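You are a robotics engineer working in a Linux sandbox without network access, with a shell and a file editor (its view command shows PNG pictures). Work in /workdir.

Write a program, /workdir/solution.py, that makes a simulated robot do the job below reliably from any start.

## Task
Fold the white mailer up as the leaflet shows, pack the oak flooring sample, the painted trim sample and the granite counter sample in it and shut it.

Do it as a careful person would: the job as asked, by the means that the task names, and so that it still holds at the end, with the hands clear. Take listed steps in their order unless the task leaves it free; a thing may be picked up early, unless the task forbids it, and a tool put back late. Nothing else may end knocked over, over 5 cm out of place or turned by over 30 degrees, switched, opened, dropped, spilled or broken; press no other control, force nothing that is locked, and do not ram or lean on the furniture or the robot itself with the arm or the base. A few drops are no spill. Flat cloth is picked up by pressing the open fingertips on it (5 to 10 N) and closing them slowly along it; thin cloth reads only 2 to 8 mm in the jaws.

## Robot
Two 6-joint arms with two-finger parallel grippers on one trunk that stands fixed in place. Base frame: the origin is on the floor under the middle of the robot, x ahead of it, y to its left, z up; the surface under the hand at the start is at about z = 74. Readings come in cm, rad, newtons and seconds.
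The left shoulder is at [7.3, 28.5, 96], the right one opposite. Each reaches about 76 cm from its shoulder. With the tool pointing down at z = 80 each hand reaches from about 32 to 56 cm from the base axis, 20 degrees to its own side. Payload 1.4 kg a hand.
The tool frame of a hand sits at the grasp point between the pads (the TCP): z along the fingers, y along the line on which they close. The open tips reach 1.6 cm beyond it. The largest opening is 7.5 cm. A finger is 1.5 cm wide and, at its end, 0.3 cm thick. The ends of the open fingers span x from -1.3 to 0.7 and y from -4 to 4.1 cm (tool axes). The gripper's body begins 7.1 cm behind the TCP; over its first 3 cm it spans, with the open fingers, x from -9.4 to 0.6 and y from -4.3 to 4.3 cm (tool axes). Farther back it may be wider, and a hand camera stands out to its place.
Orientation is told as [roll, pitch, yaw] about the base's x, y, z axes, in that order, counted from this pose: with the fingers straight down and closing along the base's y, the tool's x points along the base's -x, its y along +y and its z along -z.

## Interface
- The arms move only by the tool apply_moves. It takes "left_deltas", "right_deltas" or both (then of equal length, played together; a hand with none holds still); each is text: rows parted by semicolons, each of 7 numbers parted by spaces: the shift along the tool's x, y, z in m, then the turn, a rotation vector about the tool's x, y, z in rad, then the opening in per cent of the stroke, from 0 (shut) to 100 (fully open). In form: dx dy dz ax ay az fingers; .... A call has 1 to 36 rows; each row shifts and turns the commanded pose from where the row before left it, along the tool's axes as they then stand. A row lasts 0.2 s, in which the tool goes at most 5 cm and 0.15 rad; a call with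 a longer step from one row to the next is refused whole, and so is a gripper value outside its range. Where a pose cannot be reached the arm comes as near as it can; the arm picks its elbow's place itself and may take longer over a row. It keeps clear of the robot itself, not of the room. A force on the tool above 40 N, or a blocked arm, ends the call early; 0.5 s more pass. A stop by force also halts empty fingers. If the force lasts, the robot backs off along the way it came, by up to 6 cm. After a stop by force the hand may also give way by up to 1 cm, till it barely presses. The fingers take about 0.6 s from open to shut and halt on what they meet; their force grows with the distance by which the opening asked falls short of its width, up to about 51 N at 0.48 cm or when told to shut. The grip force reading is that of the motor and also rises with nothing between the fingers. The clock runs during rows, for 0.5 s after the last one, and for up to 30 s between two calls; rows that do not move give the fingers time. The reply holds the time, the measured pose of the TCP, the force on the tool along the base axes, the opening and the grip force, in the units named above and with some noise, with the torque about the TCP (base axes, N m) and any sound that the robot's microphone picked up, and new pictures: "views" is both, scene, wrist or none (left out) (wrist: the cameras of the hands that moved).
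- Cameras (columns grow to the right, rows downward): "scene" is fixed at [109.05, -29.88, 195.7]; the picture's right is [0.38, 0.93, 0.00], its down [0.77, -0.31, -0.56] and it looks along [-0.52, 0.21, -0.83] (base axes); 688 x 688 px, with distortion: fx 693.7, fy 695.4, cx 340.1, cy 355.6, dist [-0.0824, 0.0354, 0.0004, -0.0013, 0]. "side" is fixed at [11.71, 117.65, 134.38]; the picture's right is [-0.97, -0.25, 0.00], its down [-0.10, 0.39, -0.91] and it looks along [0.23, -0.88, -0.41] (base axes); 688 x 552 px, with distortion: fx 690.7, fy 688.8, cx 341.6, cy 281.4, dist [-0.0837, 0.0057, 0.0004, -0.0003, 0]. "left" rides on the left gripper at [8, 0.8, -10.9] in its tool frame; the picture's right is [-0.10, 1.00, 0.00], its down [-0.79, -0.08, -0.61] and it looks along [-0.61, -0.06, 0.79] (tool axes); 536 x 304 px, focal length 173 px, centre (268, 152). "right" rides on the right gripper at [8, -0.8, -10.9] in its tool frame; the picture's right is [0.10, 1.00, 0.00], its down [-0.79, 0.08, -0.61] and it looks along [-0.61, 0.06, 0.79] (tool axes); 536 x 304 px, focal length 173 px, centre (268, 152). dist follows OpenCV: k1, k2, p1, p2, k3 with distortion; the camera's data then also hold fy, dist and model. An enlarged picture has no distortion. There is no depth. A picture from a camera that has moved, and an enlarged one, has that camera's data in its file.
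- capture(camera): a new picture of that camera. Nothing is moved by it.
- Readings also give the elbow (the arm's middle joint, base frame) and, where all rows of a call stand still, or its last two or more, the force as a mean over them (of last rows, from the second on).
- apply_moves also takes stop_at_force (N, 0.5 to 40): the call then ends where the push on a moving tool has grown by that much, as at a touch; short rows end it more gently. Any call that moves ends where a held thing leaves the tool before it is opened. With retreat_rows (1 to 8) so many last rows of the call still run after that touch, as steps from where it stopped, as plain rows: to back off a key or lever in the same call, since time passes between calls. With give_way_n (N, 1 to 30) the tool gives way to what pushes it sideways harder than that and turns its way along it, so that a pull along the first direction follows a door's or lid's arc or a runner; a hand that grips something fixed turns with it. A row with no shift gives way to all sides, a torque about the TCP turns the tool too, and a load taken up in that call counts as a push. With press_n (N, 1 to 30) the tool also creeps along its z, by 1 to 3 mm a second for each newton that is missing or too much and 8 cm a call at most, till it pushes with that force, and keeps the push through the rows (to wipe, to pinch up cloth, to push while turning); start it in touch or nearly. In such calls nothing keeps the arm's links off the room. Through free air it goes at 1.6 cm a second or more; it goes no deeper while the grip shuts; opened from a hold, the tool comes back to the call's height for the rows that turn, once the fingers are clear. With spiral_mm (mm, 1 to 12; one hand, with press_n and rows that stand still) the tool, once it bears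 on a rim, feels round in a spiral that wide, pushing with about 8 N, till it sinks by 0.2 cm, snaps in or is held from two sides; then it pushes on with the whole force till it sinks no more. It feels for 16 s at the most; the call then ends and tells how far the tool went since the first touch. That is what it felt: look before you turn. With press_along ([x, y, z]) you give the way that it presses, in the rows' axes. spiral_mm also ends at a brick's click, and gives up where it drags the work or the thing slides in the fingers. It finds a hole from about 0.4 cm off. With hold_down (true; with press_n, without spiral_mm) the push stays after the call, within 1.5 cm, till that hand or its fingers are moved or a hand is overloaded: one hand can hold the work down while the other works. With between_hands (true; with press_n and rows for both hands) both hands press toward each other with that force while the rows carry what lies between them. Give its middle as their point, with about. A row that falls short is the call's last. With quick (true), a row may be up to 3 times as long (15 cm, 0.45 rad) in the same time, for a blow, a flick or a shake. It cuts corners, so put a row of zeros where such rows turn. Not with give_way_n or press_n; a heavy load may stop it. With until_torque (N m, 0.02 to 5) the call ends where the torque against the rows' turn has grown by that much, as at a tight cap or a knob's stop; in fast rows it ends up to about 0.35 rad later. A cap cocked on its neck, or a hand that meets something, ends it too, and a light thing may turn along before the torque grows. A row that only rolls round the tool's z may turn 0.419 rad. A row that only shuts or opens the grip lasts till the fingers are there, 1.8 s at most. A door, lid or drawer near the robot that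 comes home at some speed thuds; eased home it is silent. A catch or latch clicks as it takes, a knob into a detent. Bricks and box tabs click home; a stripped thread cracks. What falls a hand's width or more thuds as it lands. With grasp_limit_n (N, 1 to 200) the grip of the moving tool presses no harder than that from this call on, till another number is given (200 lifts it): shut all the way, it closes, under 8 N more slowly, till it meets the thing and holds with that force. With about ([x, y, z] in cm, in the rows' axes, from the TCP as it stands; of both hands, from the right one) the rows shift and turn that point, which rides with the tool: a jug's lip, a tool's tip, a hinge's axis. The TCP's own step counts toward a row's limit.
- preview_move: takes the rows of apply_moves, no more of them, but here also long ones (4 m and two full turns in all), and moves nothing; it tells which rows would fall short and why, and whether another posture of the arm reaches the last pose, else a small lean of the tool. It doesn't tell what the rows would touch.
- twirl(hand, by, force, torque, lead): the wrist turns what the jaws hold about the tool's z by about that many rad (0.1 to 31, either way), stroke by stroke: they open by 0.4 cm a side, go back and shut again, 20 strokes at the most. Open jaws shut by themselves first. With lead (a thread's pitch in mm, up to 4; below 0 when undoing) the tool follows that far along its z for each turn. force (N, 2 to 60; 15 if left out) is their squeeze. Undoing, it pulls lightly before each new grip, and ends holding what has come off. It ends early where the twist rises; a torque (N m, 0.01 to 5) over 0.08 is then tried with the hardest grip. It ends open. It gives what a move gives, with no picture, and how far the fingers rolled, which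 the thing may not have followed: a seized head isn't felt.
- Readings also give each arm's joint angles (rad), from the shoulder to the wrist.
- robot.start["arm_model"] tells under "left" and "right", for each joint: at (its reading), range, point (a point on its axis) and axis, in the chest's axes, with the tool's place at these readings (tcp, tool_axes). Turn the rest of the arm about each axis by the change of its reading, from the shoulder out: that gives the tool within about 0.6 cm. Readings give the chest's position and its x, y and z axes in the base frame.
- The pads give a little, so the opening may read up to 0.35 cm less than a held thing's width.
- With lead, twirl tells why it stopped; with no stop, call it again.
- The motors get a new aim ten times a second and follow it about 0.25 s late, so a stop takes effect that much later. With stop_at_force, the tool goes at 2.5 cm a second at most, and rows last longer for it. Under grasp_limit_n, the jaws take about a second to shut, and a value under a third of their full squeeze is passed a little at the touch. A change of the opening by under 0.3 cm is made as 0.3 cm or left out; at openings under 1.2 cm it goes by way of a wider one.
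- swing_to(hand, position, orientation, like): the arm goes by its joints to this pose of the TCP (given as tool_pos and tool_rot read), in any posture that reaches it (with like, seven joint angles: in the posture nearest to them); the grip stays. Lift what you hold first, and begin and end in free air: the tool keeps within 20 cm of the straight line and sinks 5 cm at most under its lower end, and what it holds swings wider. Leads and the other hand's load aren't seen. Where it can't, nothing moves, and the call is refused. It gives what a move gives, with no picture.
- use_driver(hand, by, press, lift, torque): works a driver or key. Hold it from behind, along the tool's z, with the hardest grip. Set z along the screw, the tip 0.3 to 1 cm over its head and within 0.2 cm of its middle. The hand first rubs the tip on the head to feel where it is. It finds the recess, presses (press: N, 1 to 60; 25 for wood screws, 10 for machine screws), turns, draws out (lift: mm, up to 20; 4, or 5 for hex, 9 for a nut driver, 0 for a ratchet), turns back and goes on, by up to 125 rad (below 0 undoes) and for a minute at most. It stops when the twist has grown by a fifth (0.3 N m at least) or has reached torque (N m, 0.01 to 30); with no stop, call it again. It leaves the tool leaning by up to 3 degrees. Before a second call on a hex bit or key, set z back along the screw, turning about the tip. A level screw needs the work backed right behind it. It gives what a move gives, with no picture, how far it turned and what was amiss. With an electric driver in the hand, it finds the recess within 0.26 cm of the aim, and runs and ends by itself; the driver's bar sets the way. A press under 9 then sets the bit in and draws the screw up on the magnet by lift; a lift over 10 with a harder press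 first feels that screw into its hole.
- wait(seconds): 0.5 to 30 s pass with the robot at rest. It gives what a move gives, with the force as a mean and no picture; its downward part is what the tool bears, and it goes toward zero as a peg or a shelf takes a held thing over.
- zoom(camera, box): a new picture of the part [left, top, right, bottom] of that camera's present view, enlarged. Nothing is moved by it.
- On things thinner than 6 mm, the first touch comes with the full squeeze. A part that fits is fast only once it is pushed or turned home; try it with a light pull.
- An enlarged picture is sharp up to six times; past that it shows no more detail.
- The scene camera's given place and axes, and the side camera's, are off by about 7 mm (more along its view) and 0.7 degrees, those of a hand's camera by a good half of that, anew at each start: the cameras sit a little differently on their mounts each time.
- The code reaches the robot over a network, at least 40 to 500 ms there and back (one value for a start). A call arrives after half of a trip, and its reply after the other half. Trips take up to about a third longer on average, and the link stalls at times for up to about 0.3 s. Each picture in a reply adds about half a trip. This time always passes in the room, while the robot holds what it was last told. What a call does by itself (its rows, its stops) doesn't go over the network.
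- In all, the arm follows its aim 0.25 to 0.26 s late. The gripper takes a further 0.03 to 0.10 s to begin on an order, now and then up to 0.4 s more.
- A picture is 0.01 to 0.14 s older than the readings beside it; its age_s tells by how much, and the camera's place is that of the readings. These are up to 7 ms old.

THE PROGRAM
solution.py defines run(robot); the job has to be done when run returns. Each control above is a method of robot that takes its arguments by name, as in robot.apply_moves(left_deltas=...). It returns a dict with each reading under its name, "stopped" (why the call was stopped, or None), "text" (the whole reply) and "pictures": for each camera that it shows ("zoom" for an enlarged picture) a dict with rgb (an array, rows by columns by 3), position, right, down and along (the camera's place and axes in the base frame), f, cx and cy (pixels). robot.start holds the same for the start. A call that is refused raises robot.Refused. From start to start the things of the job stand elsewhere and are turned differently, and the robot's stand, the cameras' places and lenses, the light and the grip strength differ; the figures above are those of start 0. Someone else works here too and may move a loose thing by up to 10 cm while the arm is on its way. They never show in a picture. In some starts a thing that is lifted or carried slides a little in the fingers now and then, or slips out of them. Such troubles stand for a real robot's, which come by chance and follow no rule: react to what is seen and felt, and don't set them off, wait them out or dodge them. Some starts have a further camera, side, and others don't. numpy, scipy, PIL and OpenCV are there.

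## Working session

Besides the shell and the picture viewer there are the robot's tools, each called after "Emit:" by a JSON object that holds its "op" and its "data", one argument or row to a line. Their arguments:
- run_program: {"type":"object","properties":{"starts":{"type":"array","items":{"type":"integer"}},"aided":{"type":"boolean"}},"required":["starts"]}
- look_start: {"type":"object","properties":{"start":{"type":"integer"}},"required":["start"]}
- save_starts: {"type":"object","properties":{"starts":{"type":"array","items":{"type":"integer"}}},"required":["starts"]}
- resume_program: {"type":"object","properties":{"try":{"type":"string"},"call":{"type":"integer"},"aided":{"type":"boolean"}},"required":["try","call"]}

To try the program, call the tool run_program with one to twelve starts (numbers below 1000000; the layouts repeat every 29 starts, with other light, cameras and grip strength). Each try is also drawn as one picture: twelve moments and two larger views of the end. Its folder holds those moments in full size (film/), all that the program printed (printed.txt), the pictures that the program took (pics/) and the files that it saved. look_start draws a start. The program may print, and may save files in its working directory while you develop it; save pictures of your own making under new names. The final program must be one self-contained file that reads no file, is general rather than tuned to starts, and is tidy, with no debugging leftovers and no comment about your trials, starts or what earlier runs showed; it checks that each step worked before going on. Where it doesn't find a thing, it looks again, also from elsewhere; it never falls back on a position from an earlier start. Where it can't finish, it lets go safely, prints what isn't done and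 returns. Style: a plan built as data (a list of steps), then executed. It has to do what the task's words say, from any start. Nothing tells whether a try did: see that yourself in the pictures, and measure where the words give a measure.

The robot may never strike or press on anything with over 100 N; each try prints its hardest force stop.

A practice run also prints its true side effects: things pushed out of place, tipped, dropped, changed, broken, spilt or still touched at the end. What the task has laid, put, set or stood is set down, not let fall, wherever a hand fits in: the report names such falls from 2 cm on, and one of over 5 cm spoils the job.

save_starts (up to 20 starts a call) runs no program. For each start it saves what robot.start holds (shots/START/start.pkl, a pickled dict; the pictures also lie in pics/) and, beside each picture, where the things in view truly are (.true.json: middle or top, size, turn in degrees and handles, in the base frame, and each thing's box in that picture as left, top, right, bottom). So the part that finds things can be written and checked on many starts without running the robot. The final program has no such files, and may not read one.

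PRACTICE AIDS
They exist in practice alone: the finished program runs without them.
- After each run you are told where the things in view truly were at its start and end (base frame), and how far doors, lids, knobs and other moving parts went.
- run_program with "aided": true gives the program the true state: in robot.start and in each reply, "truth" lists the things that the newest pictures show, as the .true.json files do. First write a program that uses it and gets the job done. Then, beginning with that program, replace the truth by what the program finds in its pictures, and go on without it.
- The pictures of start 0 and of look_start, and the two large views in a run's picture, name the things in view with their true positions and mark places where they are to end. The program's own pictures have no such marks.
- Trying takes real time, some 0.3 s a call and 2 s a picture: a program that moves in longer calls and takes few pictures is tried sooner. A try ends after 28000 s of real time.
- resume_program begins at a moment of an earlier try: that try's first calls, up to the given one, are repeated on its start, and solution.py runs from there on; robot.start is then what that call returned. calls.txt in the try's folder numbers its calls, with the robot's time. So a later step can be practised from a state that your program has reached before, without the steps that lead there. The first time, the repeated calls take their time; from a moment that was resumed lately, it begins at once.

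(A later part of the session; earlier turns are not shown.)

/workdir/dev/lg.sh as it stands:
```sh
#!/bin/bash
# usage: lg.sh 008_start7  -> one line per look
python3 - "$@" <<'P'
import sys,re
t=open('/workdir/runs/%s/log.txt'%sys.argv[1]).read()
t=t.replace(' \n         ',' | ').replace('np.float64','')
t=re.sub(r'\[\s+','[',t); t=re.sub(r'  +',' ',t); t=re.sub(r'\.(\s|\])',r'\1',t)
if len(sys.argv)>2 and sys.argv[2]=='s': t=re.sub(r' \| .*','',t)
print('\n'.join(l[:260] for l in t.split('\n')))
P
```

Emit:
{"op": "run_program", "data": {
  "starts": [9,24,25,4,28,7,2],
  "aided": true
}}

```text
start 9: the program ran to its end; ended at 20 s after 13 calls; force stops 0; side effects: sample box is still touched; picture: runs/018_start9/film.png
truly, at the start (base frame, cm): white mailer middle [42.3, -3.1, 74.1], turned -82.0 degrees; oak flooring sample middle [51.6, 42.6, 74.8], turned 155.0 degrees; white mailer inside top [42.7, -3.1, 74.3], turned -82.0 degrees; painted trim sample middle [63.4, -22.9, 74.8], turned -78.0 degrees; granite counter sample middle [66.3, -35.2, 74.8], turned -69.0 degrees; white mailer right front ear middle [35.1, -15.6, 74.1], turned to -0.0 degrees (shut 90.0, open 0.0); white mailer right wall top middle [44.5, -19.7, 74.1], turned to 0.0 degrees (shut 90.0, open 0.0); white mailer left front ear middle [32.0, 7.0, 74.1], turned to -0.0 degrees (shut 90.0, open 0.0); white mailer right inner wall middle [45.0, -23.5, 74.1], turned to 0.0 degrees (shut 90.0, open 0.0); white mailer right outer wall middle [44.0, -15.9, 74.1], turned to -0.0 degrees (shut 90.0, open 0.0); white mailer left wall top middle [40.0, 13.5, 74.1], turned to 0.0 degrees (shut 90.0, open 0.0); white mailer left inner wall middle [39.5, 17.3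, 74.1], turned to 0.0 degrees (shut 90.0, open 0.0); white mailer left outer wall middle [40.6, 9.7, 74.1], turned to -0.0 degrees (shut 90.0, open 0.0); white mailer front wall middle [33.4, -4.3, 74.1], turned to -0.0 degrees (shut 90.0, open 0.0); white mailer right back ear middle [52.5, -13.2, 74.1], turned to 0.0 degrees (shut 90.0, open 0.0); white mailer left back ear middle [49.5, 9.4, 74.1], turned to 0.0 degrees (shut 90.0, open 0.0)
truly, at the end (base frame, cm): white mailer middle [40.6, -1.8, 74.1], turned -91.0 degrees; oak flooring sample middle [51.6, 42.6, 74.8], turned 155.0 degrees; white mailer inside top [41.0, -1.8, 74.3], turned -91.0 degrees; painted trim sample middle [63.4, -22.9, 74.8], turned -78.0 degrees; granite counter sample middle [66.3, -35.2, 74.8], turned -69.0 degrees; white mailer back wall middle [49.6, -2.0, 74.2], turned to 0.0 degrees (shut 90.0, open 0.0); white mailer front wall middle [32.0, -1.6, 75.6], turned to 24.1 degrees (shut 90.0, open 0.0); white mailer right back ear middle [49.1, -13.4, 74.2], turned to 0.1 degrees (shut 90.0, open 0.0); white mailer right outer wall middle [40.3, -14.7, 74.2], turned to 0.5 degrees (shut 90.0, open 0.0); white mailer left front ear middle [32.4, 9.8, 75.5], turned to 0.0 degrees (shut 90.0, open 0.0); white mailer lid middle [58.3, -2.3, 74.2], turned to -0.0 degrees (shut 90.0, open 0.0); white mailer right wall top middle [40.2, -18.6, 74.2], turned to 0.1 degrees (shut 90.0, open 0.0); white mailer left outer wall middle [40.9, 11.1, 74.2], turned to 0.5 degrees (shut 90.0, open 0.0); white mailer right front ear middle [31.8, -13.0, 75.5], turned to 0.0 degrees (shut 90.0, open 0.0); white mailer right lid wing middle [58.0, -13.1, 74.2], turned to 0.0 degrees (shut 90.0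, open 0.0); white mailer left back ear middle [49.7, 9.3, 74.2], turned to 0.0 degrees (shut 90.0, open 0.0)
truly, parts that move: white mailer right front ear turns from 90 (shut) to 0 (open) degrees: -0 at the start, -0 to -0 on the way, 0 at the end; white mailer right wall top turns from 90 (shut) to 0 (open) degrees: 0 at the start, 0 to 0.1 on the way, 0.1 at the end; white mailer left front ear turns from 90 (shut) to 0 (open) degrees: -0 at the start, -0 to -0 on the way, 0 at the end; white mailer right inner wall turns from 90 (shut) to 0 (open) degrees: 0 at the start, 0 to 0 on the way, 0 at the end; white mailer right outer wall turns from 90 (shut) to 0 (open) degrees: -0 at the start, -0 to 0.6 on the way, 0.5 at the end; white mailer left wall top turns from 90 (shut) to 0 (open) degrees: 0 at the start, 0 to 0.1 on the way, 0.1 at the end; white mailer left inner wall turns from 90 (shut) to 0 (open) degrees: 0 at the start, 0 to 0 on the way, 0 at the end; white mailer left outer wall turns from 90 (shut) to 0 (open) degrees: -0 at the start, -0 to 0.5 on the way, 0.5 at the end

start 24: the program ran to its end; ended at 84 s after 44 calls; force stops 0; side effects: none; picture: runs/018_start24/film.png
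truly, at the start (base frame, cm): white mailer middle [41.0, 3.7, 74.1], turned -91.0 degrees; oak flooring sample middle [59.3, 35.6, 74.8], turned -178.0 degrees; white mailer inside top [41.4, 3.7, 74.3], turned -91.0 degrees; painted trim sample middle [62.5, -27.6, 74.8], turned 48.0 degrees; granite counter sample middle [37.4, -31.6, 74.8], turned -91.0 degrees; white mailer right front ear middle [32.0, -7.5, 74.1], turned to -0.0 degrees (shut 90.0, open 0.0); white mailer right wall top middle [40.7, -13.0, 74.1], turned to 0.0 degrees (shut 90.0, open 0.0); white mailer right inner wall middle [40.7, -16.9, 74.1], turned to 0.0 degrees (shut 90.0, open 0.0); white mailer right outer wall middle [40.8, -9.2, 74.1], turned to -0.0 degrees (shut 90.0, open 0.0); white mailer front wall middle [32.0, 3.9, 74.1], turned to 0.0 degrees (shut 90.0, open 0.0); white mailer left front ear middle [32.3, 15.3, 74.1], turned to -0.0 degrees (shut 90.0, open 0.0); white mailer right back ear middle [49.6, -7.8, 74.1], turned to 0.0 degrees (shut 90.0, open 0.0); white mailer left outer wall middle [41.1, 16.6, 74.1], turned to -0.0 degrees (shut 90.0, open 0.0); white mailer left wall top middle [41.2, 20.5, 74.1], turned to 0.0 degrees (shut 90.0, open 0.0); white mailer left inner wall middle [41.2, 24.3, 74.1], turned to 0.0 degrees (shut 90.0, open 0.0); white mailer back wall middle [49.9, 3.6, 74.1], turned to -0.0 degrees (shut 90.0, open 0.0)
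truly, at the end (base frame, cm): white mailer middle [37.4, -8.5, 74.2], turned -132.0 degrees; oak flooring sample middle [59.3, 35.6, 74.8], turned -178.0 degrees; white mailer inside top [37.7, -8.8, 74.3], turned -132.0 degrees; painted trim sample middle [62.9, -28.4, 74.8], turned 48.0 degrees; granite counter sample middle [37.4, -31.6, 74.8], turned -91.0 degrees; white mailer left front ear middle [39.5, 4.9, 76.9], turned to 0.7 degrees (shut 90.0, open 0.0); white mailer right front ear middle [24.2, -12.0, 76.8], turned to -1.0 degrees (shut 90.0, open 0.0); white mailer front wall middle [31.8, -3.5, 76.9], turned to 52.3 degrees (shut 90.0, open 0.0); white mailer left outer wall middle [46.1, 1.1, 74.2], turned to 0.0 degrees (shut 90.0, open 0.0); white mailer left wall top middle [48.7, 4.0, 74.2], turned to 0.1 degrees (shut 90.0, open 0.0); white mailer right wall top middle [26.2, -21.0, 74.2], turned to 0.1 degrees (shut 90.0, open 0.0); white mailer right outer wall middle [28.8, -18.1, 74.2], turned to 0.0 degrees (shut 90.0, open 0.0); white mailer right inner wall middle [23.7, -23.9, 74.2], turned to 0.0 degrees (shut 90.0, open 0.0); white mailer left inner wall middle [51.2, 6.8, 74.2], turned to 0.0 degrees (shut 90.0, open 0.0); white mailer left back ear middle [51.6, -5.9, 74.2], turned to 0.0 degrees (shut 90.0, open 0.0); white mailer back wall middle [44.1, -14.5, 74.2], turned to -0.2 degrees (shut 90.0, open 0.0)
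truly, parts that move: white mailer right front ear turns from 90 (shut) to 0 (open) degrees: -0 at the start, -1.1 to -0 on the way, -1 at the end; white mailer right wall top turns from 90 (shut) to 0 (open) degrees: 0 at the start, 0 to 0.1 on the way, 0.1 at the end; white mailer right inner wall turns from 90 (shut) to 0 (open) degrees: 0 at the start, 0 to 0 on the way, 0 at the end; white mailer right outer wall turns from 90 (shut) to 0 (open) degrees: -0 at the start, -0 to -0 on the way, 0 at the end; white mailer front wall turns from 90 (shut) to 0 (open) degrees: 0 at the start, 0 to 116.9 on the way, 52.3 at the end; white mailer left front ear turns from 90 (shut) to 0 (open) degrees: -0 at the start, -0 to 2 on the way, 0.7 at the end; white mailer right back ear turns from 90 (shut) to 0 (open) degrees: 0 at the start, 0 to 0.1 on the way, 0.1 at the end; white mailer left outer wall turns from 90 (shut) to 0 (open) degrees: -0 at the start, -0 to -0 on the way, 0 at the end

start 25: the program ran to its end; ended at 292 s after 197 calls; force stops 0; side effects: sample box right front ear is still touched; sample counter is still touched; sample box flap is still touched; picture: runs/018_start25/film.png
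truly, at the start (base frame, cm): white mailer middle [39.4, 3.9, 74.1], turned -99.0 degrees; oak flooring sample middle [41.2, 39.4, 74.8], turned 143.0 degrees; white mailer inside top [39.8, 3.9, 74.3], turned -99.0 degrees; painted trim sample middle [52.7, -32.2, 74.8], turned 8.0 degrees; granite counter sample middle [55.7, -18.2, 74.8], turned 105.0 degrees; white mailer left front ear middle [32.4, 16.5, 74.1], turned to -0.0 degrees (shut 90.0, open 0.0); white mailer front wall middle [30.6, 5.2, 74.1], turned to 0.0 degrees (shut 90.0, open 0.0); white mailer left outer wall middle [41.3, 16.7, 74.1], turned to -0.0 degrees (shut 90.0, open 0.0); white mailer left wall top middle [41.9, 20.5, 74.1], turned to 0.0 degrees (shut 90.0, open 0.0); white mailer left inner wall middle [42.5, 24.3, 74.1], turned to 0.0 degrees (shut 90.0, open 0.0); white mailer right front ear middle [29.0, -6.0, 74.1], turned to -0.0 degrees (shut 90.0, open 0.0); white mailer left back ear middle [49.8, 13.9, 74.1], turned to 0.0 degrees (shut 90.0, open 0.0); white mailer back wall middle [48.3, 2.6, 74.1], turned to -0.0 degrees (shut 90.0, open 0.0); white mailer right outer wall middle [37.5, -8.8, 74.1], turned to -0.0 degrees (shut 90.0, open 0.0); white mailer right wall top middle [36.9, -12.7, 74.1], turned to 0.0 degrees (shut 90.0, open 0.0); white mailer right back ear middle [46.4, -8.7, 74.1], turned to 0.0 degrees (shut 90.0, open 0.0)
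truly, at the end (base frame, cm): white mailer middle [25.1, 47.0, 74.3], turned -142.0 degrees; oak flooring sample middle [25.5, 45.8, 75.2], turned 39.0 degrees; white mailer inside top [25.4, 46.7, 74.4], turned -142.0 degrees; painted trim sample middle [25.3, 45.5, 76.8], turned 37.0 degrees; granite counter sample middle [31.5, 20.2, 75.6], turned -127.0 degrees; white mailer tuck flap middle [39.5, 28.4, 84.3], turned to 0.9 degrees (shut 90.0, open 0.0); white mailer right lid wing middle [26.4, 27.6, 80.1], turned to -0.9 degrees (shut 90.0, open 0.0); white mailer lid middle [35.0, 34.2, 80.2], turned to -1.3 degrees (shut 90.0, open 0.0); white mailer left lid wing middle [43.6, 40.9, 80.2], turned to -0.6 degrees (shut 90.0, open 0.0); white mailer right back ear middle [22.3, 35.7, 77.9], turned to 86.6 degrees (shut 90.0, open 0.0); white mailer back wall middle [30.3, 40.3, 75.9], turned to 31.1 degrees (shut 90.0, open 0.0); white mailer left back ear middle [36.7, 46.9, 78.0], turned to 87.8 degrees (shut 90.0, open 0.0); white mailer right outer wall middle [15.0, 39.1, 74.5], turned to 4.2 degrees (shut 90.0, open 0.0); white mailer right wall top middle [11.9, 36.7, 74.8], turned to 4.6 degrees (shut 90.0, open 0.0); white mailer right inner wall middle [9.3, 34.7, 76.7], turned to 23.8 degrees (shut 90.0, open 0.0); white mailer left inner wall middle [34.2, 53.8, 82.0], turned to 69.4 degrees (shut 90.0, open 0.0)
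truly, parts that move: white mailer left front ear turns from 90 (shut) to 0 (open) degrees: -0 at the start, -1.3 to 90 on the way, 85.5 at the end; white mailer front wall turns from 90 (shut) to 0 (open) degrees: 0 at the start, 0 to 117.6 on the way, 66.1 at the end; white mailer left outer wall turns from 90 (shut) to 0 (open) degrees: -0 at the start, -0 to 90.4 on the way, 48.4 at the end; white mailer left wall top turns from 90 (shut) to 0 (open) degrees: 0 at the start, 0 to 58 on the way, 32 at the end; white mailer left inner wall turns from 90 (shut) to 0 (open) degrees: 0 at the start, 0 to 126.9 on the way, 69.4 at the end; white mailer right front ear turns from 90 (shut) to 0 (open) degrees: -0 at the start, -1 to 90 on the way, 82.1 at the end; white mailer left back ear turns from 90 (shut) to 0 (open) degrees: 0 at the start, 0 to 90 on the way, 87.8 at the end; white mailer back wall turns from 90 (shut) to 0 (open) degrees: -0 at the start, -0.1 to 88.9 on the way, 31.1 at the end

start 4: the program ran to its end; ended at 87 s after 63 calls; force stops 0; side effects: sample box is still touched; picture: runs/018_start4/film.png
truly, at the start (base frame, cm): white mailer middle [31.4, -7.4, 74.1], turned -97.0 degrees; oak flooring sample middle [32.7, 26.5, 74.8], turned -154.0 degrees; white mailer inside top [31.8, -7.4, 74.3], turned -97.0 degrees; painted trim sample middle [50.1, -46.2, 74.8], turned -136.0 degrees; granite counter sample middle [27.5, -42.5, 74.8], turned 122.0 degrees; white mailer left front ear middle [24.0, 5.0, 74.1], turned to -0.0 degrees (shut 90.0, open 0.0); white mailer front wall middle [22.5, -6.3, 74.1], turned to 0.0 degrees (shut 90.0, open 0.0); white mailer left outer wall middle [32.9, 5.4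, 74.1], turned to -0.0 degrees (shut 90.0, open 0.0); white mailer left wall top middle [33.4, 9.3, 74.1], turned to 0.0 degrees (shut 90.0, open 0.0); white mailer left back ear middle [41.5, 2.9, 74.1], turned to 0.0 degrees (shut 90.0, open 0.0); white mailer back wall middle [40.3, -8.5, 74.1], turned to -0.0 degrees (shut 90.0, open 0.0); white mailer left inner wall middle [33.9, 13.1, 74.1], turned to 0.0 degrees (shut 90.0, open 0.0); white mailer right front ear middle [21.3, -17.7, 74.1], turned to -0.0 degrees (shut 90.0, open 0.0); white mailer right outer wall middle [29.9, -20.2, 74.1], turned to -0.0 degrees (shut 90.0, open 0.0); white mailer right inner wall middle [28.9, -27.9, 74.1], turned to 0.0 degrees (shut 90.0, open 0.0); white mailer right wall top middle [29.4, -24.1, 74.1], turned to 0.0 degrees (shut 90.0, open 0.0)
truly, at the end (base frame, cm): white mailer middle [36.9, -9.6, 74.1], turned -98.0 degrees; oak flooring sample middle [32.7, 26.5, 74.8], turned -154.0 degrees; white mailer inside top [37.3, -9.7, 74.3], turned -98.0 degrees; painted trim sample middle [50.1, -46.2, 74.8], turned -136.0 degrees; granite counter sample middle [27.5, -42.5, 74.8], turned 122.0 degrees; white mailer back wall middle [45.8, -10.8, 74.1], turned to 0.0 degrees (shut 90.0, open 0.0); white mailer right back ear middle [44.1, -22.1, 74.2], turned to 0.1 degrees (shut 90.0, open 0.0); white mailer right outer wall middle [35.2, -22.4, 74.2], turned to 0.0 degrees (shut 90.0, open 0.0); white mailer front wall middle [28.1, -8.4, 74.2], turned to 0.1 degrees (shut 90.0, open 0.0); white mailer left front ear middle [29.7, 2.9, 74.2], turned to 0.0 degrees (shut 90.0, open 0.0); white mailer lid middle [54.5, -12.0, 74.1], turned to 0.0 degrees (shut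 90.0, open 0.0); white mailer right wall top middle [34.7, -26.2, 74.2], turned to 0.3 degrees (shut 90.0, open 0.0); white mailer left outer wall middle [38.6, 3.2, 74.1], turned to -0.0 degrees (shut 90.0, open 0.0); white mailer right front ear middle [26.7, -19.7, 74.2], turned to 0.0 degrees (shut 90.0, open 0.0); white mailer left back ear middle [47.2, 0.5, 74.2], turned to 0.0 degrees (shut 90.0, open 0.0); white mailer right lid wing middle [53.0, -22.7, 74.2], turned to 0.0 degrees (shut 90.0, open 0.0)
truly, parts that move: white mailer left front ear turns from 90 (shut) to 0 (open) degrees: -0 at the start, -0 to -0 on the way, 0 at the end; white mailer front wall turns from 90 (shut) to 0 (open) degrees: 0 at the start, 0 to 8.7 on the way, 0.1 at the end; white mailer left outer wall turns from 90 (shut) to 0 (open) degrees: -0 at the start, -0 to -0 on the way, -0 at the end; white mailer left wall top turns from 90 (shut) to 0 (open) degrees: 0 at the start, 0 to 0.4 on the way, 0.2 at the end; white mailer left back ear turns from 90 (shut) to 0 (open) degrees: 0 at the start, 0 to 0 on the way, 0 at the end; white mailer back wall turns from 90 (shut) to 0 (open) degrees: -0 at the start, -0 to -0 on the way, 0 at the end; white mailer left inner wall turns from 90 (shut) to 0 (open) degrees: 0 at the start, 0 to 0.1 on the way, 0.1 at the end; white mailer right front ear turns from 90 (shut) to 0 (open) degrees: -0 at the start, -0 to -0 on the way, 0 at the end

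start 28: the program ran to its end; ended at 53 s after 30 calls; force stops 0; side effects: sample box is still touched; picture: runs/018_start28/film.png
truly, at the start (base frame, cm): white mailer middle [34.7, -6.1, 74.1], turned -115.0 degrees; oak flooring sample middle [43.5, 27.8, 74.8], turned -19.0 degrees; white mailer inside top [35.1, -6.2, 74.3], turned -115.0 degrees; painted trim sample middle [48.1, -52.7, 74.8], turned -165.0 degrees; granite counter sample middle [55.3, -31.8, 74.8], turned 76.0 degrees; white mailer front wall middle [26.6, -2.3, 74.1], turned to 0.0 degrees (shut 90.0, open 0.0); white mailer right back ear middle [37.9, -20.1, 74.1], turned to 0.0 degrees (shut 90.0, open 0.0); white mailer left front ear middle [31.4, 8.0, 74.1], turned to -0.0 degrees (shut 90.0, open 0.0); white mailer right lid wing middle [46.3, -23.3, 74.1], turned to 0.0 degrees (shut 90.0, open 0.0); white mailer right wall top middle [27.7, -21.3, 74.1], turned to 0.0 degrees (shut 90.0, open 0.0); white mailer right outer wall middle [29.3, -17.8, 74.1], turned to -0.0 degrees (shut 90.0, open 0.0); white mailer right inner wall middle [26.1, -24.8, 74.1], turned to 0.0 degrees (shut 90.0, open 0.0); white mailer left outer wall middle [40.1, 5.7, 74.1], turned to -0.0 degrees (shut 90.0, open 0.0); white mailer left wall top middle [41.7, 9.2, 74.1], turned to 0.0 degrees (shut 90.0, open 0.0); white mailer right front ear middle [21.9, -12.7, 74.1], turned to -0.0 degrees (shut 90.0, open 0.0); white mailer back wall middle [42.8, -9.8, 74.1], turned to -0.0 degrees (shut 90.0, open 0.0)
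truly, at the end (base frame, cm): white mailer middle [34.6, -6.2, 74.1], turned -114.0 degrees; oak flooring sample middle [43.5, 27.8, 74.8], turned -19.0 degrees; white mailer inside top [35.0, -6.4, 74.3], turned -114.0 degrees; painted trim sample middle [48.1, -52.7, 74.8], turned -165.0 degrees; granite counter sample middle [55.3, -31.8, 74.8], turned 76.0 degrees; white mailer front wall middle [26.5, -2.6, 74.2], turned to 0.0 degrees (shut 90.0, open 0.0); white mailer back wall middle [42.8, -9.9, 74.1], turned to 0.0 degrees (shut 90.0, open 0.0); white mailer right front ear middle [22.0, -13.1, 74.2], turned to 0.0 degrees (shut 90.0, open 0.0); white mailer left back ear middle [47.3, 0.6, 74.2], turned to 0.0 degrees (shut 90.0, open 0.0); white mailer left outer wall middle [39.9, 5.5, 74.2], turned to 0.0 degrees (shut 90.0, open 0.0); white mailer left wall top middle [41.4, 9.1, 74.2], turned to 0.1 degrees (shut 90.0, open 0.0); white mailer lid middle [50.9, -13.4, 74.1], turned to -0.0 degrees (shut 90.0, open 0.0); white mailer right outer wall middle [29.4, -18.0, 74.2], turned to 0.0 degrees (shut 90.0, open 0.0); white mailer left front ear middle [31.2, 7.7, 74.2], turned to 0.0 degrees (shut 90.0, open 0.0); white mailer left lid wing middle [55.2, -3.5, 74.2], turned to 0.0 degrees (shut 90.0, open 0.0); white mailer right back ear middle [38.1, -20.2, 74.2], turned to 0.0 degrees (shut 90.0, open 0.0)
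truly, parts that move: white mailer front wall turns from 90 (shut) to 0 (open) degrees: 0 at the start, 0 to 0 on the way, 0 at the end; white mailer right back ear turns from 90 (shut) to 0 (open) degrees: 0 at the start, 0 to 0 on the way, 0 at the end; white mailer left front ear turns from 90 (shut) to 0 (open) degrees: -0 at the start, -0 to -0 on the way, 0 at the end; white mailer right lid wing turns from 90 (shut) to 0 (open) degrees: 0 at the start, 0 to 0 on the way, 0 at the end; white mailer right wall top turns from 90 (shut) to 0 (open) degrees: 0 at the start, 0 to 0.1 on the way, 0.1 at the end; white mailer right outer wall turns from 90 (shut) to 0 (open) degrees: -0 at the start, -0 to -0 on the way, 0 at the end; white mailer right inner wall turns from 90 (shut) to 0 (open) degrees: 0 at the start, 0 to 0 on the way, -0 at the end; white mailer left outer wall turns from 90 (shut) to 0 (open) degrees: -0 at the start, -0 to -0 on the way, 0 at the end

start 7: the program ran to its end; ended at 90 s after 69 calls; force stops 0; side effects: sample box is still touched; picture: runs/018_start7/film.png
truly, at the start (base frame, cm): white mailer middle [36.2, -7.3, 74.1], turned -95.0 degrees; oak flooring sample middle [52.5, 18.7, 74.8], turned -169.0 degrees; white mailer inside top [36.6, -7.4, 74.3], turned -95.0 degrees; painted trim sample middle [49.7, -33.7, 74.8], turned -134.0 degrees; granite counter sample middle [33.1, -37.6, 74.8], turned 133.0 degrees; white mailer left front ear middle [28.5, 4.8, 74.1], turned to -0.0 degrees (shut 90.0, open 0.0); white mailer front wall middle [27.3, -6.5, 74.1], turned to 0.0 degrees (shut 90.0, open 0.0); white mailer left outer wall middle [37.4, 5.5, 74.1], turned to -0.0 degrees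 (shut 90.0, open 0.0); white mailer right inner wall middle [34.3, -27.9, 74.1], turned to 0.0 degrees (shut 90.0, open 0.0); white mailer left wall top middle [37.8, 9.4, 74.1], turned to 0.0 degrees (shut 90.0, open 0.0); white mailer right wall top middle [34.6, -24.0, 74.1], turned to 0.0 degrees (shut 90.0, open 0.0); white mailer right outer wall middle [35.0, -20.2, 74.1], turned to -0.0 degrees (shut 90.0, open 0.0); white mailer left inner wall middle [38.2, 13.2, 74.1], turned to 0.0 degrees (shut 90.0, open 0.0); white mailer right back ear middle [43.9, -19.5, 74.1], turned to 0.0 degrees (shut 90.0, open 0.0); white mailer right front ear middle [26.4, -17.8, 74.1], turned to -0.0 degrees (shut 90.0, open 0.0); white mailer left back ear middle [46.1, 3.2, 74.1], turned to 0.0 degrees (shut 90.0, open 0.0)
truly, at the end (base frame, cm): white mailer middle [38.0, -5.3, 74.1], turned -114.0 degrees; oak flooring sample middle [55.5, 19.1, 74.8], turned -151.0 degrees; white mailer inside top [38.4, -5.5, 74.3], turned -114.0 degrees; painted trim sample middle [49.7, -33.7, 74.8], turned -134.0 degrees; granite counter sample middle [33.1, -37.6, 74.8], turned 133.0 degrees; white mailer back wall middle [46.2, -9.0, 74.2], turned to 0.0 degrees (shut 90.0, open 0.0); white mailer right back ear middle [41.3, -19.3, 74.2], turned to 0.1 degrees (shut 90.0, open 0.0); white mailer right outer wall middle [32.7, -17.0, 74.2], turned to 0.0 degrees (shut 90.0, open 0.0); white mailer left front ear middle [34.7, 8.7, 74.2], turned to 0.0 degrees (shut 90.0, open 0.0); white mailer front wall middle [29.9, -1.6, 74.2], turned to 0.8 degrees (shut 90.0, open 0.0); white mailer left outer wall middle [43.4, 6.4, 74.2], turned to 0.1 degrees (shut 90.0, open 0.0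); white mailer right wall top middle [31.1, -20.6, 74.2], turned to 0.1 degrees (shut 90.0, open 0.0); white mailer lid middle [54.2, -12.6, 74.2], turned to -0.0 degrees (shut 90.0, open 0.0); white mailer right front ear middle [25.3, -12.0, 74.2], turned to 0.0 degrees (shut 90.0, open 0.0); white mailer left back ear middle [50.8, 1.4, 74.2], turned to 0.0 degrees (shut 90.0, open 0.0); white mailer right lid wing middle [49.7, -22.5, 74.2], turned to 0.0 degrees (shut 90.0, open 0.0)
truly, parts that move: white mailer left front ear turns from 90 (shut) to 0 (open) degrees: -0 at the start, -0 to -0 on the way, 0 at the end; white mailer front wall turns from 90 (shut) to 0 (open) degrees: 0 at the start, 0 to 9.6 on the way, 0.8 at the end; white mailer left outer wall turns from 90 (shut) to 0 (open) degrees: -0 at the start, -0 to 0.1 on the way, 0.1 at the end; white mailer right inner wall turns from 90 (shut) to 0 (open) degrees: 0 at the start, 0 to 0 on the way, 0 at the end; white mailer left wall top turns from 90 (shut) to 0 (open) degrees: 0 at the start, 0 to 0.2 on the way, 0.2 at the end; white mailer right wall top turns from 90 (shut) to 0 (open) degrees: 0 at the start, 0 to 0.1 on the way, 0.1 at the end; white mailer right outer wall turns from 90 (shut) to 0 (open) degrees: -0 at the start, -0 to -0 on the way, 0 at the end; white mailer left inner wall turns from 90 (shut) to 0 (open) degrees: 0 at the start, 0 to 0 on the way, 0 at the end

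start 2: the program ran to its end; ended at 51 s after 26 calls; force stops 0; side effects: none; picture: runs/018_start2/film.png
truly, at the start (base frame, cm): white mailer middle [28.7, -6.6, 74.1], turned -86.0 degrees; oak flooring sample middle [36.5, 26.0, 74.8], turned -110.0 degrees; white mailer inside top [29.1, -6.6, 74.3], turned -86.0 degrees; painted trim sample middle [53.7, -32.1, 74.8], turned 125.0 degrees; granite counter sample middle [46.9, -44.0, 74.8], turned -121.0 degrees; white mailer left outer wall middle [27.8, 6.3, 74.1], turned to -0.0 degrees (shut 90.0, open 0.0); white mailer left front ear middle [19.1, 4.2, 74.1], turned to -0.0 degrees (shut 90.0, open 0.0); white mailer left wall top middle [27.5, 10.2, 74.1], turned to 0.0 degrees (shut 90.0, open 0.0); white mailer left back ear middle [36.7, 5.4, 74.1], turned to 0.0 degrees (shut 90.0, open 0.0); white mailer front wall middle [19.8, -7.2, 74.1], turned to 0.0 degrees (shut 90.0, open 0.0); white mailer left inner wall middle [27.3, 14.0, 74.1], turned to 0.0 degrees (shut 90.0, open 0.0); white mailer back wall middle [37.6, -6.0, 74.1], turned to -0.0 degrees (shut 90.0, open 0.0); white mailer left lid wing middle [45.6, 5.4, 74.1], turned to 0.0 degrees (shut 90.0, open 0.0); white mailer right inner wall middle [30.1, -27.2, 74.1], turned to 0.0 degrees (shut 90.0, open 0.0); white mailer right wall top middle [29.8, -23.3, 74.1], turned to 0.0 degrees (shut 90.0, open 0.0); white mailer lid middle [46.4, -5.4, 74.1], turned to -0.0 degrees (shut 90.0, open 0.0)
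truly, at the end (base frame, cm): white mailer middle [28.7, -6.6, 74.2], turned -86.0 degrees; oak flooring sample middle [36.5, 26.0, 74.8], turned -110.0 degrees; white mailer inside top [29.1, -6.6, 74.3], turned -86.0 degrees; painted trim sample middle [53.7, -32.1, 74.8], turned 125.0 degrees; granite counter sample middle [46.9, -44.0, 74.8], turned -121.0 degrees; white mailer back wall middle [37.6, -6.0, 74.2], turned to -0.0 degrees (shut 90.0, open 0.0); white mailer right back ear middle [38.3, -17.4, 74.2], turned to 0.0 degrees (shut 90.0, open 0.0); white mailer right outer wall middle [29.6, -19.5, 74.1], turned to -0.0 degrees (shut 90.0, open 0.0); white mailer front wall middle [19.8, -7.3, 74.2], turned to 0.0 degrees (shut 90.0, open 0.0); white mailer left front ear middle [19.1, 4.1, 74.2], turned to -0.0 degrees (shut 90.0, open 0.0); white mailer lid middle [46.4, -5.4, 74.1], turned to 0.0 degrees (shut 90.0, open 0.0); white mailer right wall top middle [29.9, -23.4, 74.2], turned to 0.1 degrees (shut 90.0, open 0.0); white mailer left back ear middle [36.7, 5.3, 74.2], turned to 0.0 degrees (shut 90.0, open 0.0); white mailer right lid wing middle [47.1, -16.2, 74.2], turned to 0.0 degrees (shut 90.0, open 0.0); white mailer right front ear middle [20.7, -18.6, 74.2], turned to 0.0 degrees (shut 90.0, open 0.0); white mailer left outer wall middle [27.8, 6.2, 74.1], turned to -0.0 degrees (shut 90.0, open 0.0)
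truly, parts that move: white mailer left outer wall turns from 90 (shut) to 0 (open) degrees: -0 at the start, -0 to -0 on the way, -0 at the end; white mailer left front ear turns from 90 (shut) to 0 (open) degrees: -0 at the start, -0 to -0 on the way, -0 at the end; white mailer left wall top turns from 90 (shut) to 0 (open) degrees: 0 at the start, 0 to 0 on the way, 0 at the end; white mailer left back ear turns from 90 (shut) to 0 (open) degrees: 0 at the start, 0 to 0 on the way, 0 at the end; white mailer front wall turns from 90 (shut) to 0 (open) degrees: 0 at the start, 0 to 0 on the way, 0 at the end; white mailer left inner wall turns from 90 (shut) to 0 (open) degrees: 0 at the start, 0 to 0 on the way, -0 at the end; white mailer back wall turns from 90 (shut) to 0 (open) degrees: -0 at the start, -0 to -0 on the way, -0 at the end; white mailer left lid wing turns from 90 (shut) to 0 (open) degrees: 0 at the start, 0 to 0 on the way, 0 at the end
```

```bash
cd /workdir/dev; for s in 9 24 28 2; do echo "#### $s"; ./lg.sh 018_start$s | cut -c1-230; done
```

```text
#### 9
start 9 [42.3 -3.1 8 ]
== slide_to [array([40., -2., 3])] call 0
0 slid t6 [39.9 -2.2 3 ] tilt 0 | l tip [-1.4 13 4.6] gap 0.00 F [-2 1 -1] r tip [-1.4 -12.7 4.5] gap 0.00 F [2 1 -2]
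== lift_front_wall [1, True, 0, 0, 76] call 6
 TOP 76: 54.8 [-2.1 -0.3 -0.2] [40.6 -1.8 -1 ]
 call 11 left hand out of reach, approached as far as the arm can: row 3 (row 3: the arm would meet the other arm; short by 0.6 cm and 0.0 rad)
TROUBLE the left hand fell short
 left [-6.51 3.87 7.92] [0 -0.9 -1 ] [-0.9 0.59 1.65 0.78 -0.12 0.69]
 right [3.88 2.18 -0.16] [3 0 21] [0.4 1.06 1.21 0.76 -0.5 0.01]
1 TROUBLE t19 [40.6 -1.8 -1 ] tilt 0 fw=24 | l tip [-6.5 3.9 7.9] gap 2.51 F [0 -1 -1] r tip [3.9 -2.2 -0.2] gap 0.00 F [3 0 21]
 call 13 left hand out of reach, approached as far as the arm can: row 1 (row 1: the arm would meet the other arm; short by 1.1 cm and 0.035 rad)
TROUBLE again the left hand fell short

#### 24
start 24 [41 3.7 -1 ]
== slide_to [array([36., 1., -1])] call 0
0 slid t7 [37.3 1.9 0 ] tilt 0 | l tip [-2.9 11.7 4.5] gap 0.00 F [0 0 -2] r tip [-3.1 -13.6 4.6] gap 0.00 F [4 2 -1]
== slide_to [array([36., 1., -1])] call 6
1 slid t14 [35.9 1 0 ] tilt 0 | l tip [-1.3 12.4 4.6] gap 0.00 F [1 1 -1] r tip [-1.6 -12.7 4.8] gap 0.00 F [0 0 -1]
== lift_front_wall [1, True, 0, 0, 76] call 12
 TOP 76: 65.6 [-1.7 -0.3 0 ] [36.7 1 -4 ]
2 front lifted t30 [36.7 1 -4 ] tilt 0 fw=31 | l tip [-6.3 3.7 9.5] gap 2.46 F [-1 2 -1] r tip [3.8 -2.1 0.2] gap 0.00 F [0 -2 25]
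== fold_front_wall [1] call 20
3 front over t48 [36.7 1 -4 ] tilt 0 fw=117 lfe=2 | l tip [-5.7 7.1 0.9] gap 0.00 F [-4 -0 7] r tip [4.2 -4.5 0.3] gap 0.00 F [-1 -2 25]
4 front folded t50 [36.8 1 -4 ] tilt 0 fw=69 | l tip [-5.4 5.9 10.5] gap 0.00 F [1 -1 -2] r tip [4.1 -4.5 0.3] gap 0.00 F [-0 -1 24]
== fold_front_ear [1] call 30
5 wall held t62 [38.4 -0.2 -8 ] tilt 0 fw=41 | l tip [-10.9 12.8 3.6] gap 0.00 F [0 0 2] r tip [-8.6 -8 2.9] gap 0.00 F [4 1 1]
6 front ear t69 [37.5 -8.5 -42 ] tilt 0 fw=48 | l tip [-13.4 15.3 10.1] gap 0.00 F [-2 -1 -1] r tip [-7.5 -4.9 2.8] gap 0.00 F [2 0 0]
7 released t72 [37.4 -8.5 -42 ] tilt 0 fw=52 | l tip [-13.3 15.3 10.1] gap 0.00 F [-0 -1 -1] r tip [-5.1 -6.1 10.6] gap 3.00 F [4 2 -2]
== fold_front_ear [-1] call 39
 call 41 right hand out of reach, approached as far as the arm can: row 1 (row 1: the arm would meet the robot's body; short by 0.4 cm and 0.0 rad)
TROUBLE the right hand fell short
 left [-5.65 6.2 7.92] [-4.5 2.2 1.2] [-0.61 0.79 1.34 1.11 0.6 1.72]
 right [-8.22 12.53 8.11] [-1 -0.7 1.7] [0.6 -0.32 2.82 0.03 -0.32 -0.2 ]
8 TROUBLE t78 [37.4 -8.5 -42 ] tilt 0 | l tip [-5.6 6.2 7.9] gap 4.96 F [-4 2 1] r tip [-8.2 -12.5 8.1] gap 0.00 F [-1 -1 2]
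 call 44 right hand out of reach, approached as far as the arm can: row 7 (row 7: the arm would meet the robot's body; short by 0.9 cm and 0.0 rad)
TROUBLE again the right hand fell short

#### 28
start 28 [34.7 -6.1 -25 ]
== slide_to [array([37.5, -5 , -22 ])] call 0
 call 2 right hand out of reach, approached as far as the arm can: row 3 (row 3: the arm would meet the robot's body; short by 0.4 cm and 0.017 rad)
TROUBLE the right hand fell short
 left [-2.24 13.16 0.3 ] [2.6 -0.7 4.6] [-0.56 0.85 1.52 0.74 0.19 0.23]
 right [-2.1 12.87 0.2 ] [-0.9 -0.2 6 ] [0.38 0.35 2.45 0.19 -0.12 0.47]
0 TROUBLE t4 [34.7 -6.1 -25 ] tilt 0 | l tip [-2.2 13.2 0.3] gap 0.00 F [3 -1 5] r tip [-2.1 -12.9 0.2] gap 0.00 F [-1 -0 6]
== slide_to [array([37.5, -5 , -22 ])] call 5
 call 7 right hand out of reach, approached as far as the arm can: row 3 (row 3: the arm would meet the robot's body; short by 0.4 cm and 0.017 rad)
TROUBLE the right hand fell short
 left [-1.9 12.61 0.33] [4.1 -2.9 4.6] [-0.57 0.84 1.54 0.7 0.19 0.21]
 right [-1.87 12.94 0.21] [-0.1 0.6 5.7] [0.38 0.34 2.46 0.18 -0.11 0.47]
1 TROUBLE t13 [34.6 -6.4 -24 ] tilt 0 | l tip [-1.7 13 0.3] gap 0.00 F [4 -3 5] r tip [-2.1 -12.6 0.2] gap 0.00 F [-0 1 6]
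== slide_to [array([37.5, -5 , -22 ])] call 10
 call 12 right hand out of reach, approached as far as the arm can: row 4 (row 4: the arm would meet the robot's body; short by 0.8 cm and 0.017 rad)
TROUBLE the right hand fell short
 left [-1.96 12.88 0.22] [5.3 -2.5 8 ] [-0.58 0.84 1.54 0.7 0.19 0.19]
 right [-2.12 13.02 0.19] [-1.5 -1.4 5.5] [0.37 0.34 2.46 0.18 -0.12 0.43]
2 TROUBLE t21 [34.6 -6.5 -24 ] tilt 0 | l tip [-2 13 0.2] gap 0.00 F [5 -2 8] r tip [-2.2 -12.9 0.2] gap 0.00 F [-2 -1 6]
== slide_to [array([37.5, -5 , -22 ])] call 15
 call 17 right hand out of reach, approached as far as the arm can: row 3 (row 3: the arm would meet the robot's body; short by 0.6 cm and 0.017 rad)
TROUBLE the right hand fell short
 left [-2.1 13.01 0.27] [-5.2 2.3 5.7] [-0.58 0.84 1.54 0.71 0.19 0.2 ]
 right [-2.01 12.8 0.22] [0.2 -1.6 5.3] [0.37 0.34 2.47 0.17 -0.12 0.44]
3 TROUBLE t30 [34.6 -6.4 -24 ] tilt 0 | l tip [-2.1 12.9 0.3] gap 0.00 F [-5 2 6] r tip [-2 -12.9 0.2] gap 0.00 F [0 -2 5]
== trial [0] call 20
 call 23 right hand out of reach, approached as far as the arm can: row 3 (row 3: the arm would meet the robot's body; short by 0.3 cm and 0.017 rad)
TROUBLE the right hand fell short
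 left [3.69 1.87 -0.17] [2.4 -0.2 21.3] [-0.6 1.18 1.04 0.81 0.62 -0.22]
 right [-9.84 4.14 0.67] [0.1 0 1.2] [1.07 0.55 2.09 0.46 0.21 -0.09]
4 TROUBLE t42 [34.6 -6.5 -24 ] tilt 0 | l tip [3.7 2 -0.2] gap 0.00 F [2 -0 21] r tip [-9.9 -4.1 0.7] gap 7.51 F [0 0 1]
== trial [0] call 26
 call 29 right hand out of reach, approached as far as the arm can: row 2 (row 2: the arm would meet the robot's body; short by 1.4 cm and 0.0 rad)
TROUBLE the right hand fell short
 left [3.89 2.2 -0.24] [2.4 -0.9 21.2] [-0.6 1.18 1.04 0.81 0.59 -0.22]
 right [-10.02 4.11 2.1 ] [0.2 0.4 0.7] [1.06 0.49 2.1 0.49 0.2 -0.09]
5 TROUBLE t53 [34.6 -6.2 -24 ] tilt 0 | l tip [4 1.9 -0.2] gap 0.00 F [2 -1 21] r tip [-9.9 -4.4 2.1] gap 7.51 F [0 0 1]

#### 2
start 2 [28.7 -6.6 4 ]
== slide_to [array([34.5, -10 , 6 ])] call 0
 call 2 left hand out of reach, approached as far as the arm can: row 2 (row 2: the arm would meet the robot's body; short by 0.3 cm and 0.0 rad)
TROUBLE the left hand fell short
 left [-2 13.14 0.29] [0.8 -1.3 1.8] [-0.74 0.49 2.19 0.3 0.12 -0.46]
 right [-2.24 12.82 0.29] [-1.6 -1.2 6.3] [0.33 0.38 2.39 0.31 -0.19 -0.1 ]
0 TROUBLE t5 [28.7 -6.6 4 ] tilt 0 | l tip [-2 13.1 0.3] gap 0.00 F [1 -1 2] r tip [-2.2 -12.8 0.3] gap 0.00 F [-2 -1 6]
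== slide_to [array([34.5, -10 , 6 ])] call 5
 call 7 left hand out of reach, approached as far as the arm can: row 2 (row 2: the arm would meet the robot's body; short by 0.5 cm and 0.0 rad)
TROUBLE the left hand fell short
 left [-2.05 12.98 0.41] [-1.1 1.4 1 ] [-0.74 0.49 2.19 0.31 0.12 -0.47]
 right [-2.13 12.99 0.33] [-1.5 -1.2 4.6] [0.33 0.38 2.39 0.31 -0.18 -0.09]
1 TROUBLE t14 [28.7 -6.6 4 ] tilt 0 | l tip [-2 13 0.4] gap 0.00 F [-1 1 1] r tip [-2.1 -13 0.3] gap 0.00 F [-2 -1 5]
== slide_to [array([34.5, -10 , 6 ])] call 10
 call 12 left hand out of reach, approached as far as the arm can: row 2 (row 2: the arm would meet the robot's body; short by 0.6 cm and 0.0 rad)
TROUBLE the left hand fell short
 left [-2.15 13.01 0.56] [-1.2 2.2 1.2] [-0.75 0.48 2.2 0.31 0.11 -0.47]
 right [-2.18 12.89 0.32] [-0.7 -1.6 4.5] [0.33 0.38 2.39 0.31 -0.19 -0.09]
2 TROUBLE t24 [28.7 -6.6 4 ] tilt 0 | l tip [-2.2 13 0.6] gap 0.00 F [-1 2 1] r tip [-2.2 -12.9 0.3] gap 0.00 F [-1 -2 4]
== slide_to [array([34.5, -10 , 6 ])] call 15
 call 17 left hand out of reach, approached as far as the arm can: row 2 (row 2: the arm would meet the robot's body; short by 0.5 cm and 0.0 rad)
TROUBLE the left hand fell short
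 left [-1.99 13.09 0.48] [0.4 -0.5 0.3] [-0.74 0.49 2.2 0.3 0.11 -0.46]
 right [-2.08 12.98 0.33] [-0.7 0 4.1] [0.33 0.38 2.38 0.31 -0.18 -0.09]
3 TROUBLE t34 [28.7 -6.6 4 ] tilt 0 | l tip [-2 13.1 0.5] gap 0.00 F [0 -0 0] r tip [-2.1 -13 0.3] gap 0.00 F [-1 0 4]
== trial [1.2] call 20
 call 21 left hand out of reach, approached as far as the arm can: row 10 (row 10: the arm would meet the robot's body; short by 0.7 cm and 0.052 rad)
TROUBLE the left hand fell short
 left [-6.86 7.06 9.05] [-0.2 5.1 -0.3] [-1.18 0.46 1.8 0.82 -0.13 0.05]
 right [4.2 2.25 2.38] [-0.8 0.1 -0.1] [0.42 0.63 1.94 0.49 -0.49 0.01]
4 TROUBLE t42 [28.7 -6.6 4 ] tilt 0 | l tip [-6.9 7.1 9 ] gap 6.72 F [-0 5 -0] r tip [4.2 -2.3 2.4] gap 0.00 F [-1 0 -0]
== trial [1.2] call 24
 call 25 left hand out of reach, approached as far as the arm can: row 4 (row 4: the arm would meet the robot's body; short by 3.1 cm and 0.087 rad)
TROUBLE the left hand fell short
 left [-8.3 5.65 12.56] [0.1 2.4 4 ] [-1.26 0.44 1.68 0.96 -0.17 0.12]
 right [4.28 2.27 6.79] [1 -0.3 2.1] [0.42 0.52 1.9 0.63 -0.49 0.01]
5 TROUBLE t50 [28.7 -6.6 4 ] tilt 0 | l tip [-8.3 5.7 12.6] gap 7.42 F [0 2 4] r tip [4.3 -2.3 6.8] gap 0.00 F [1 -0 2]
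```

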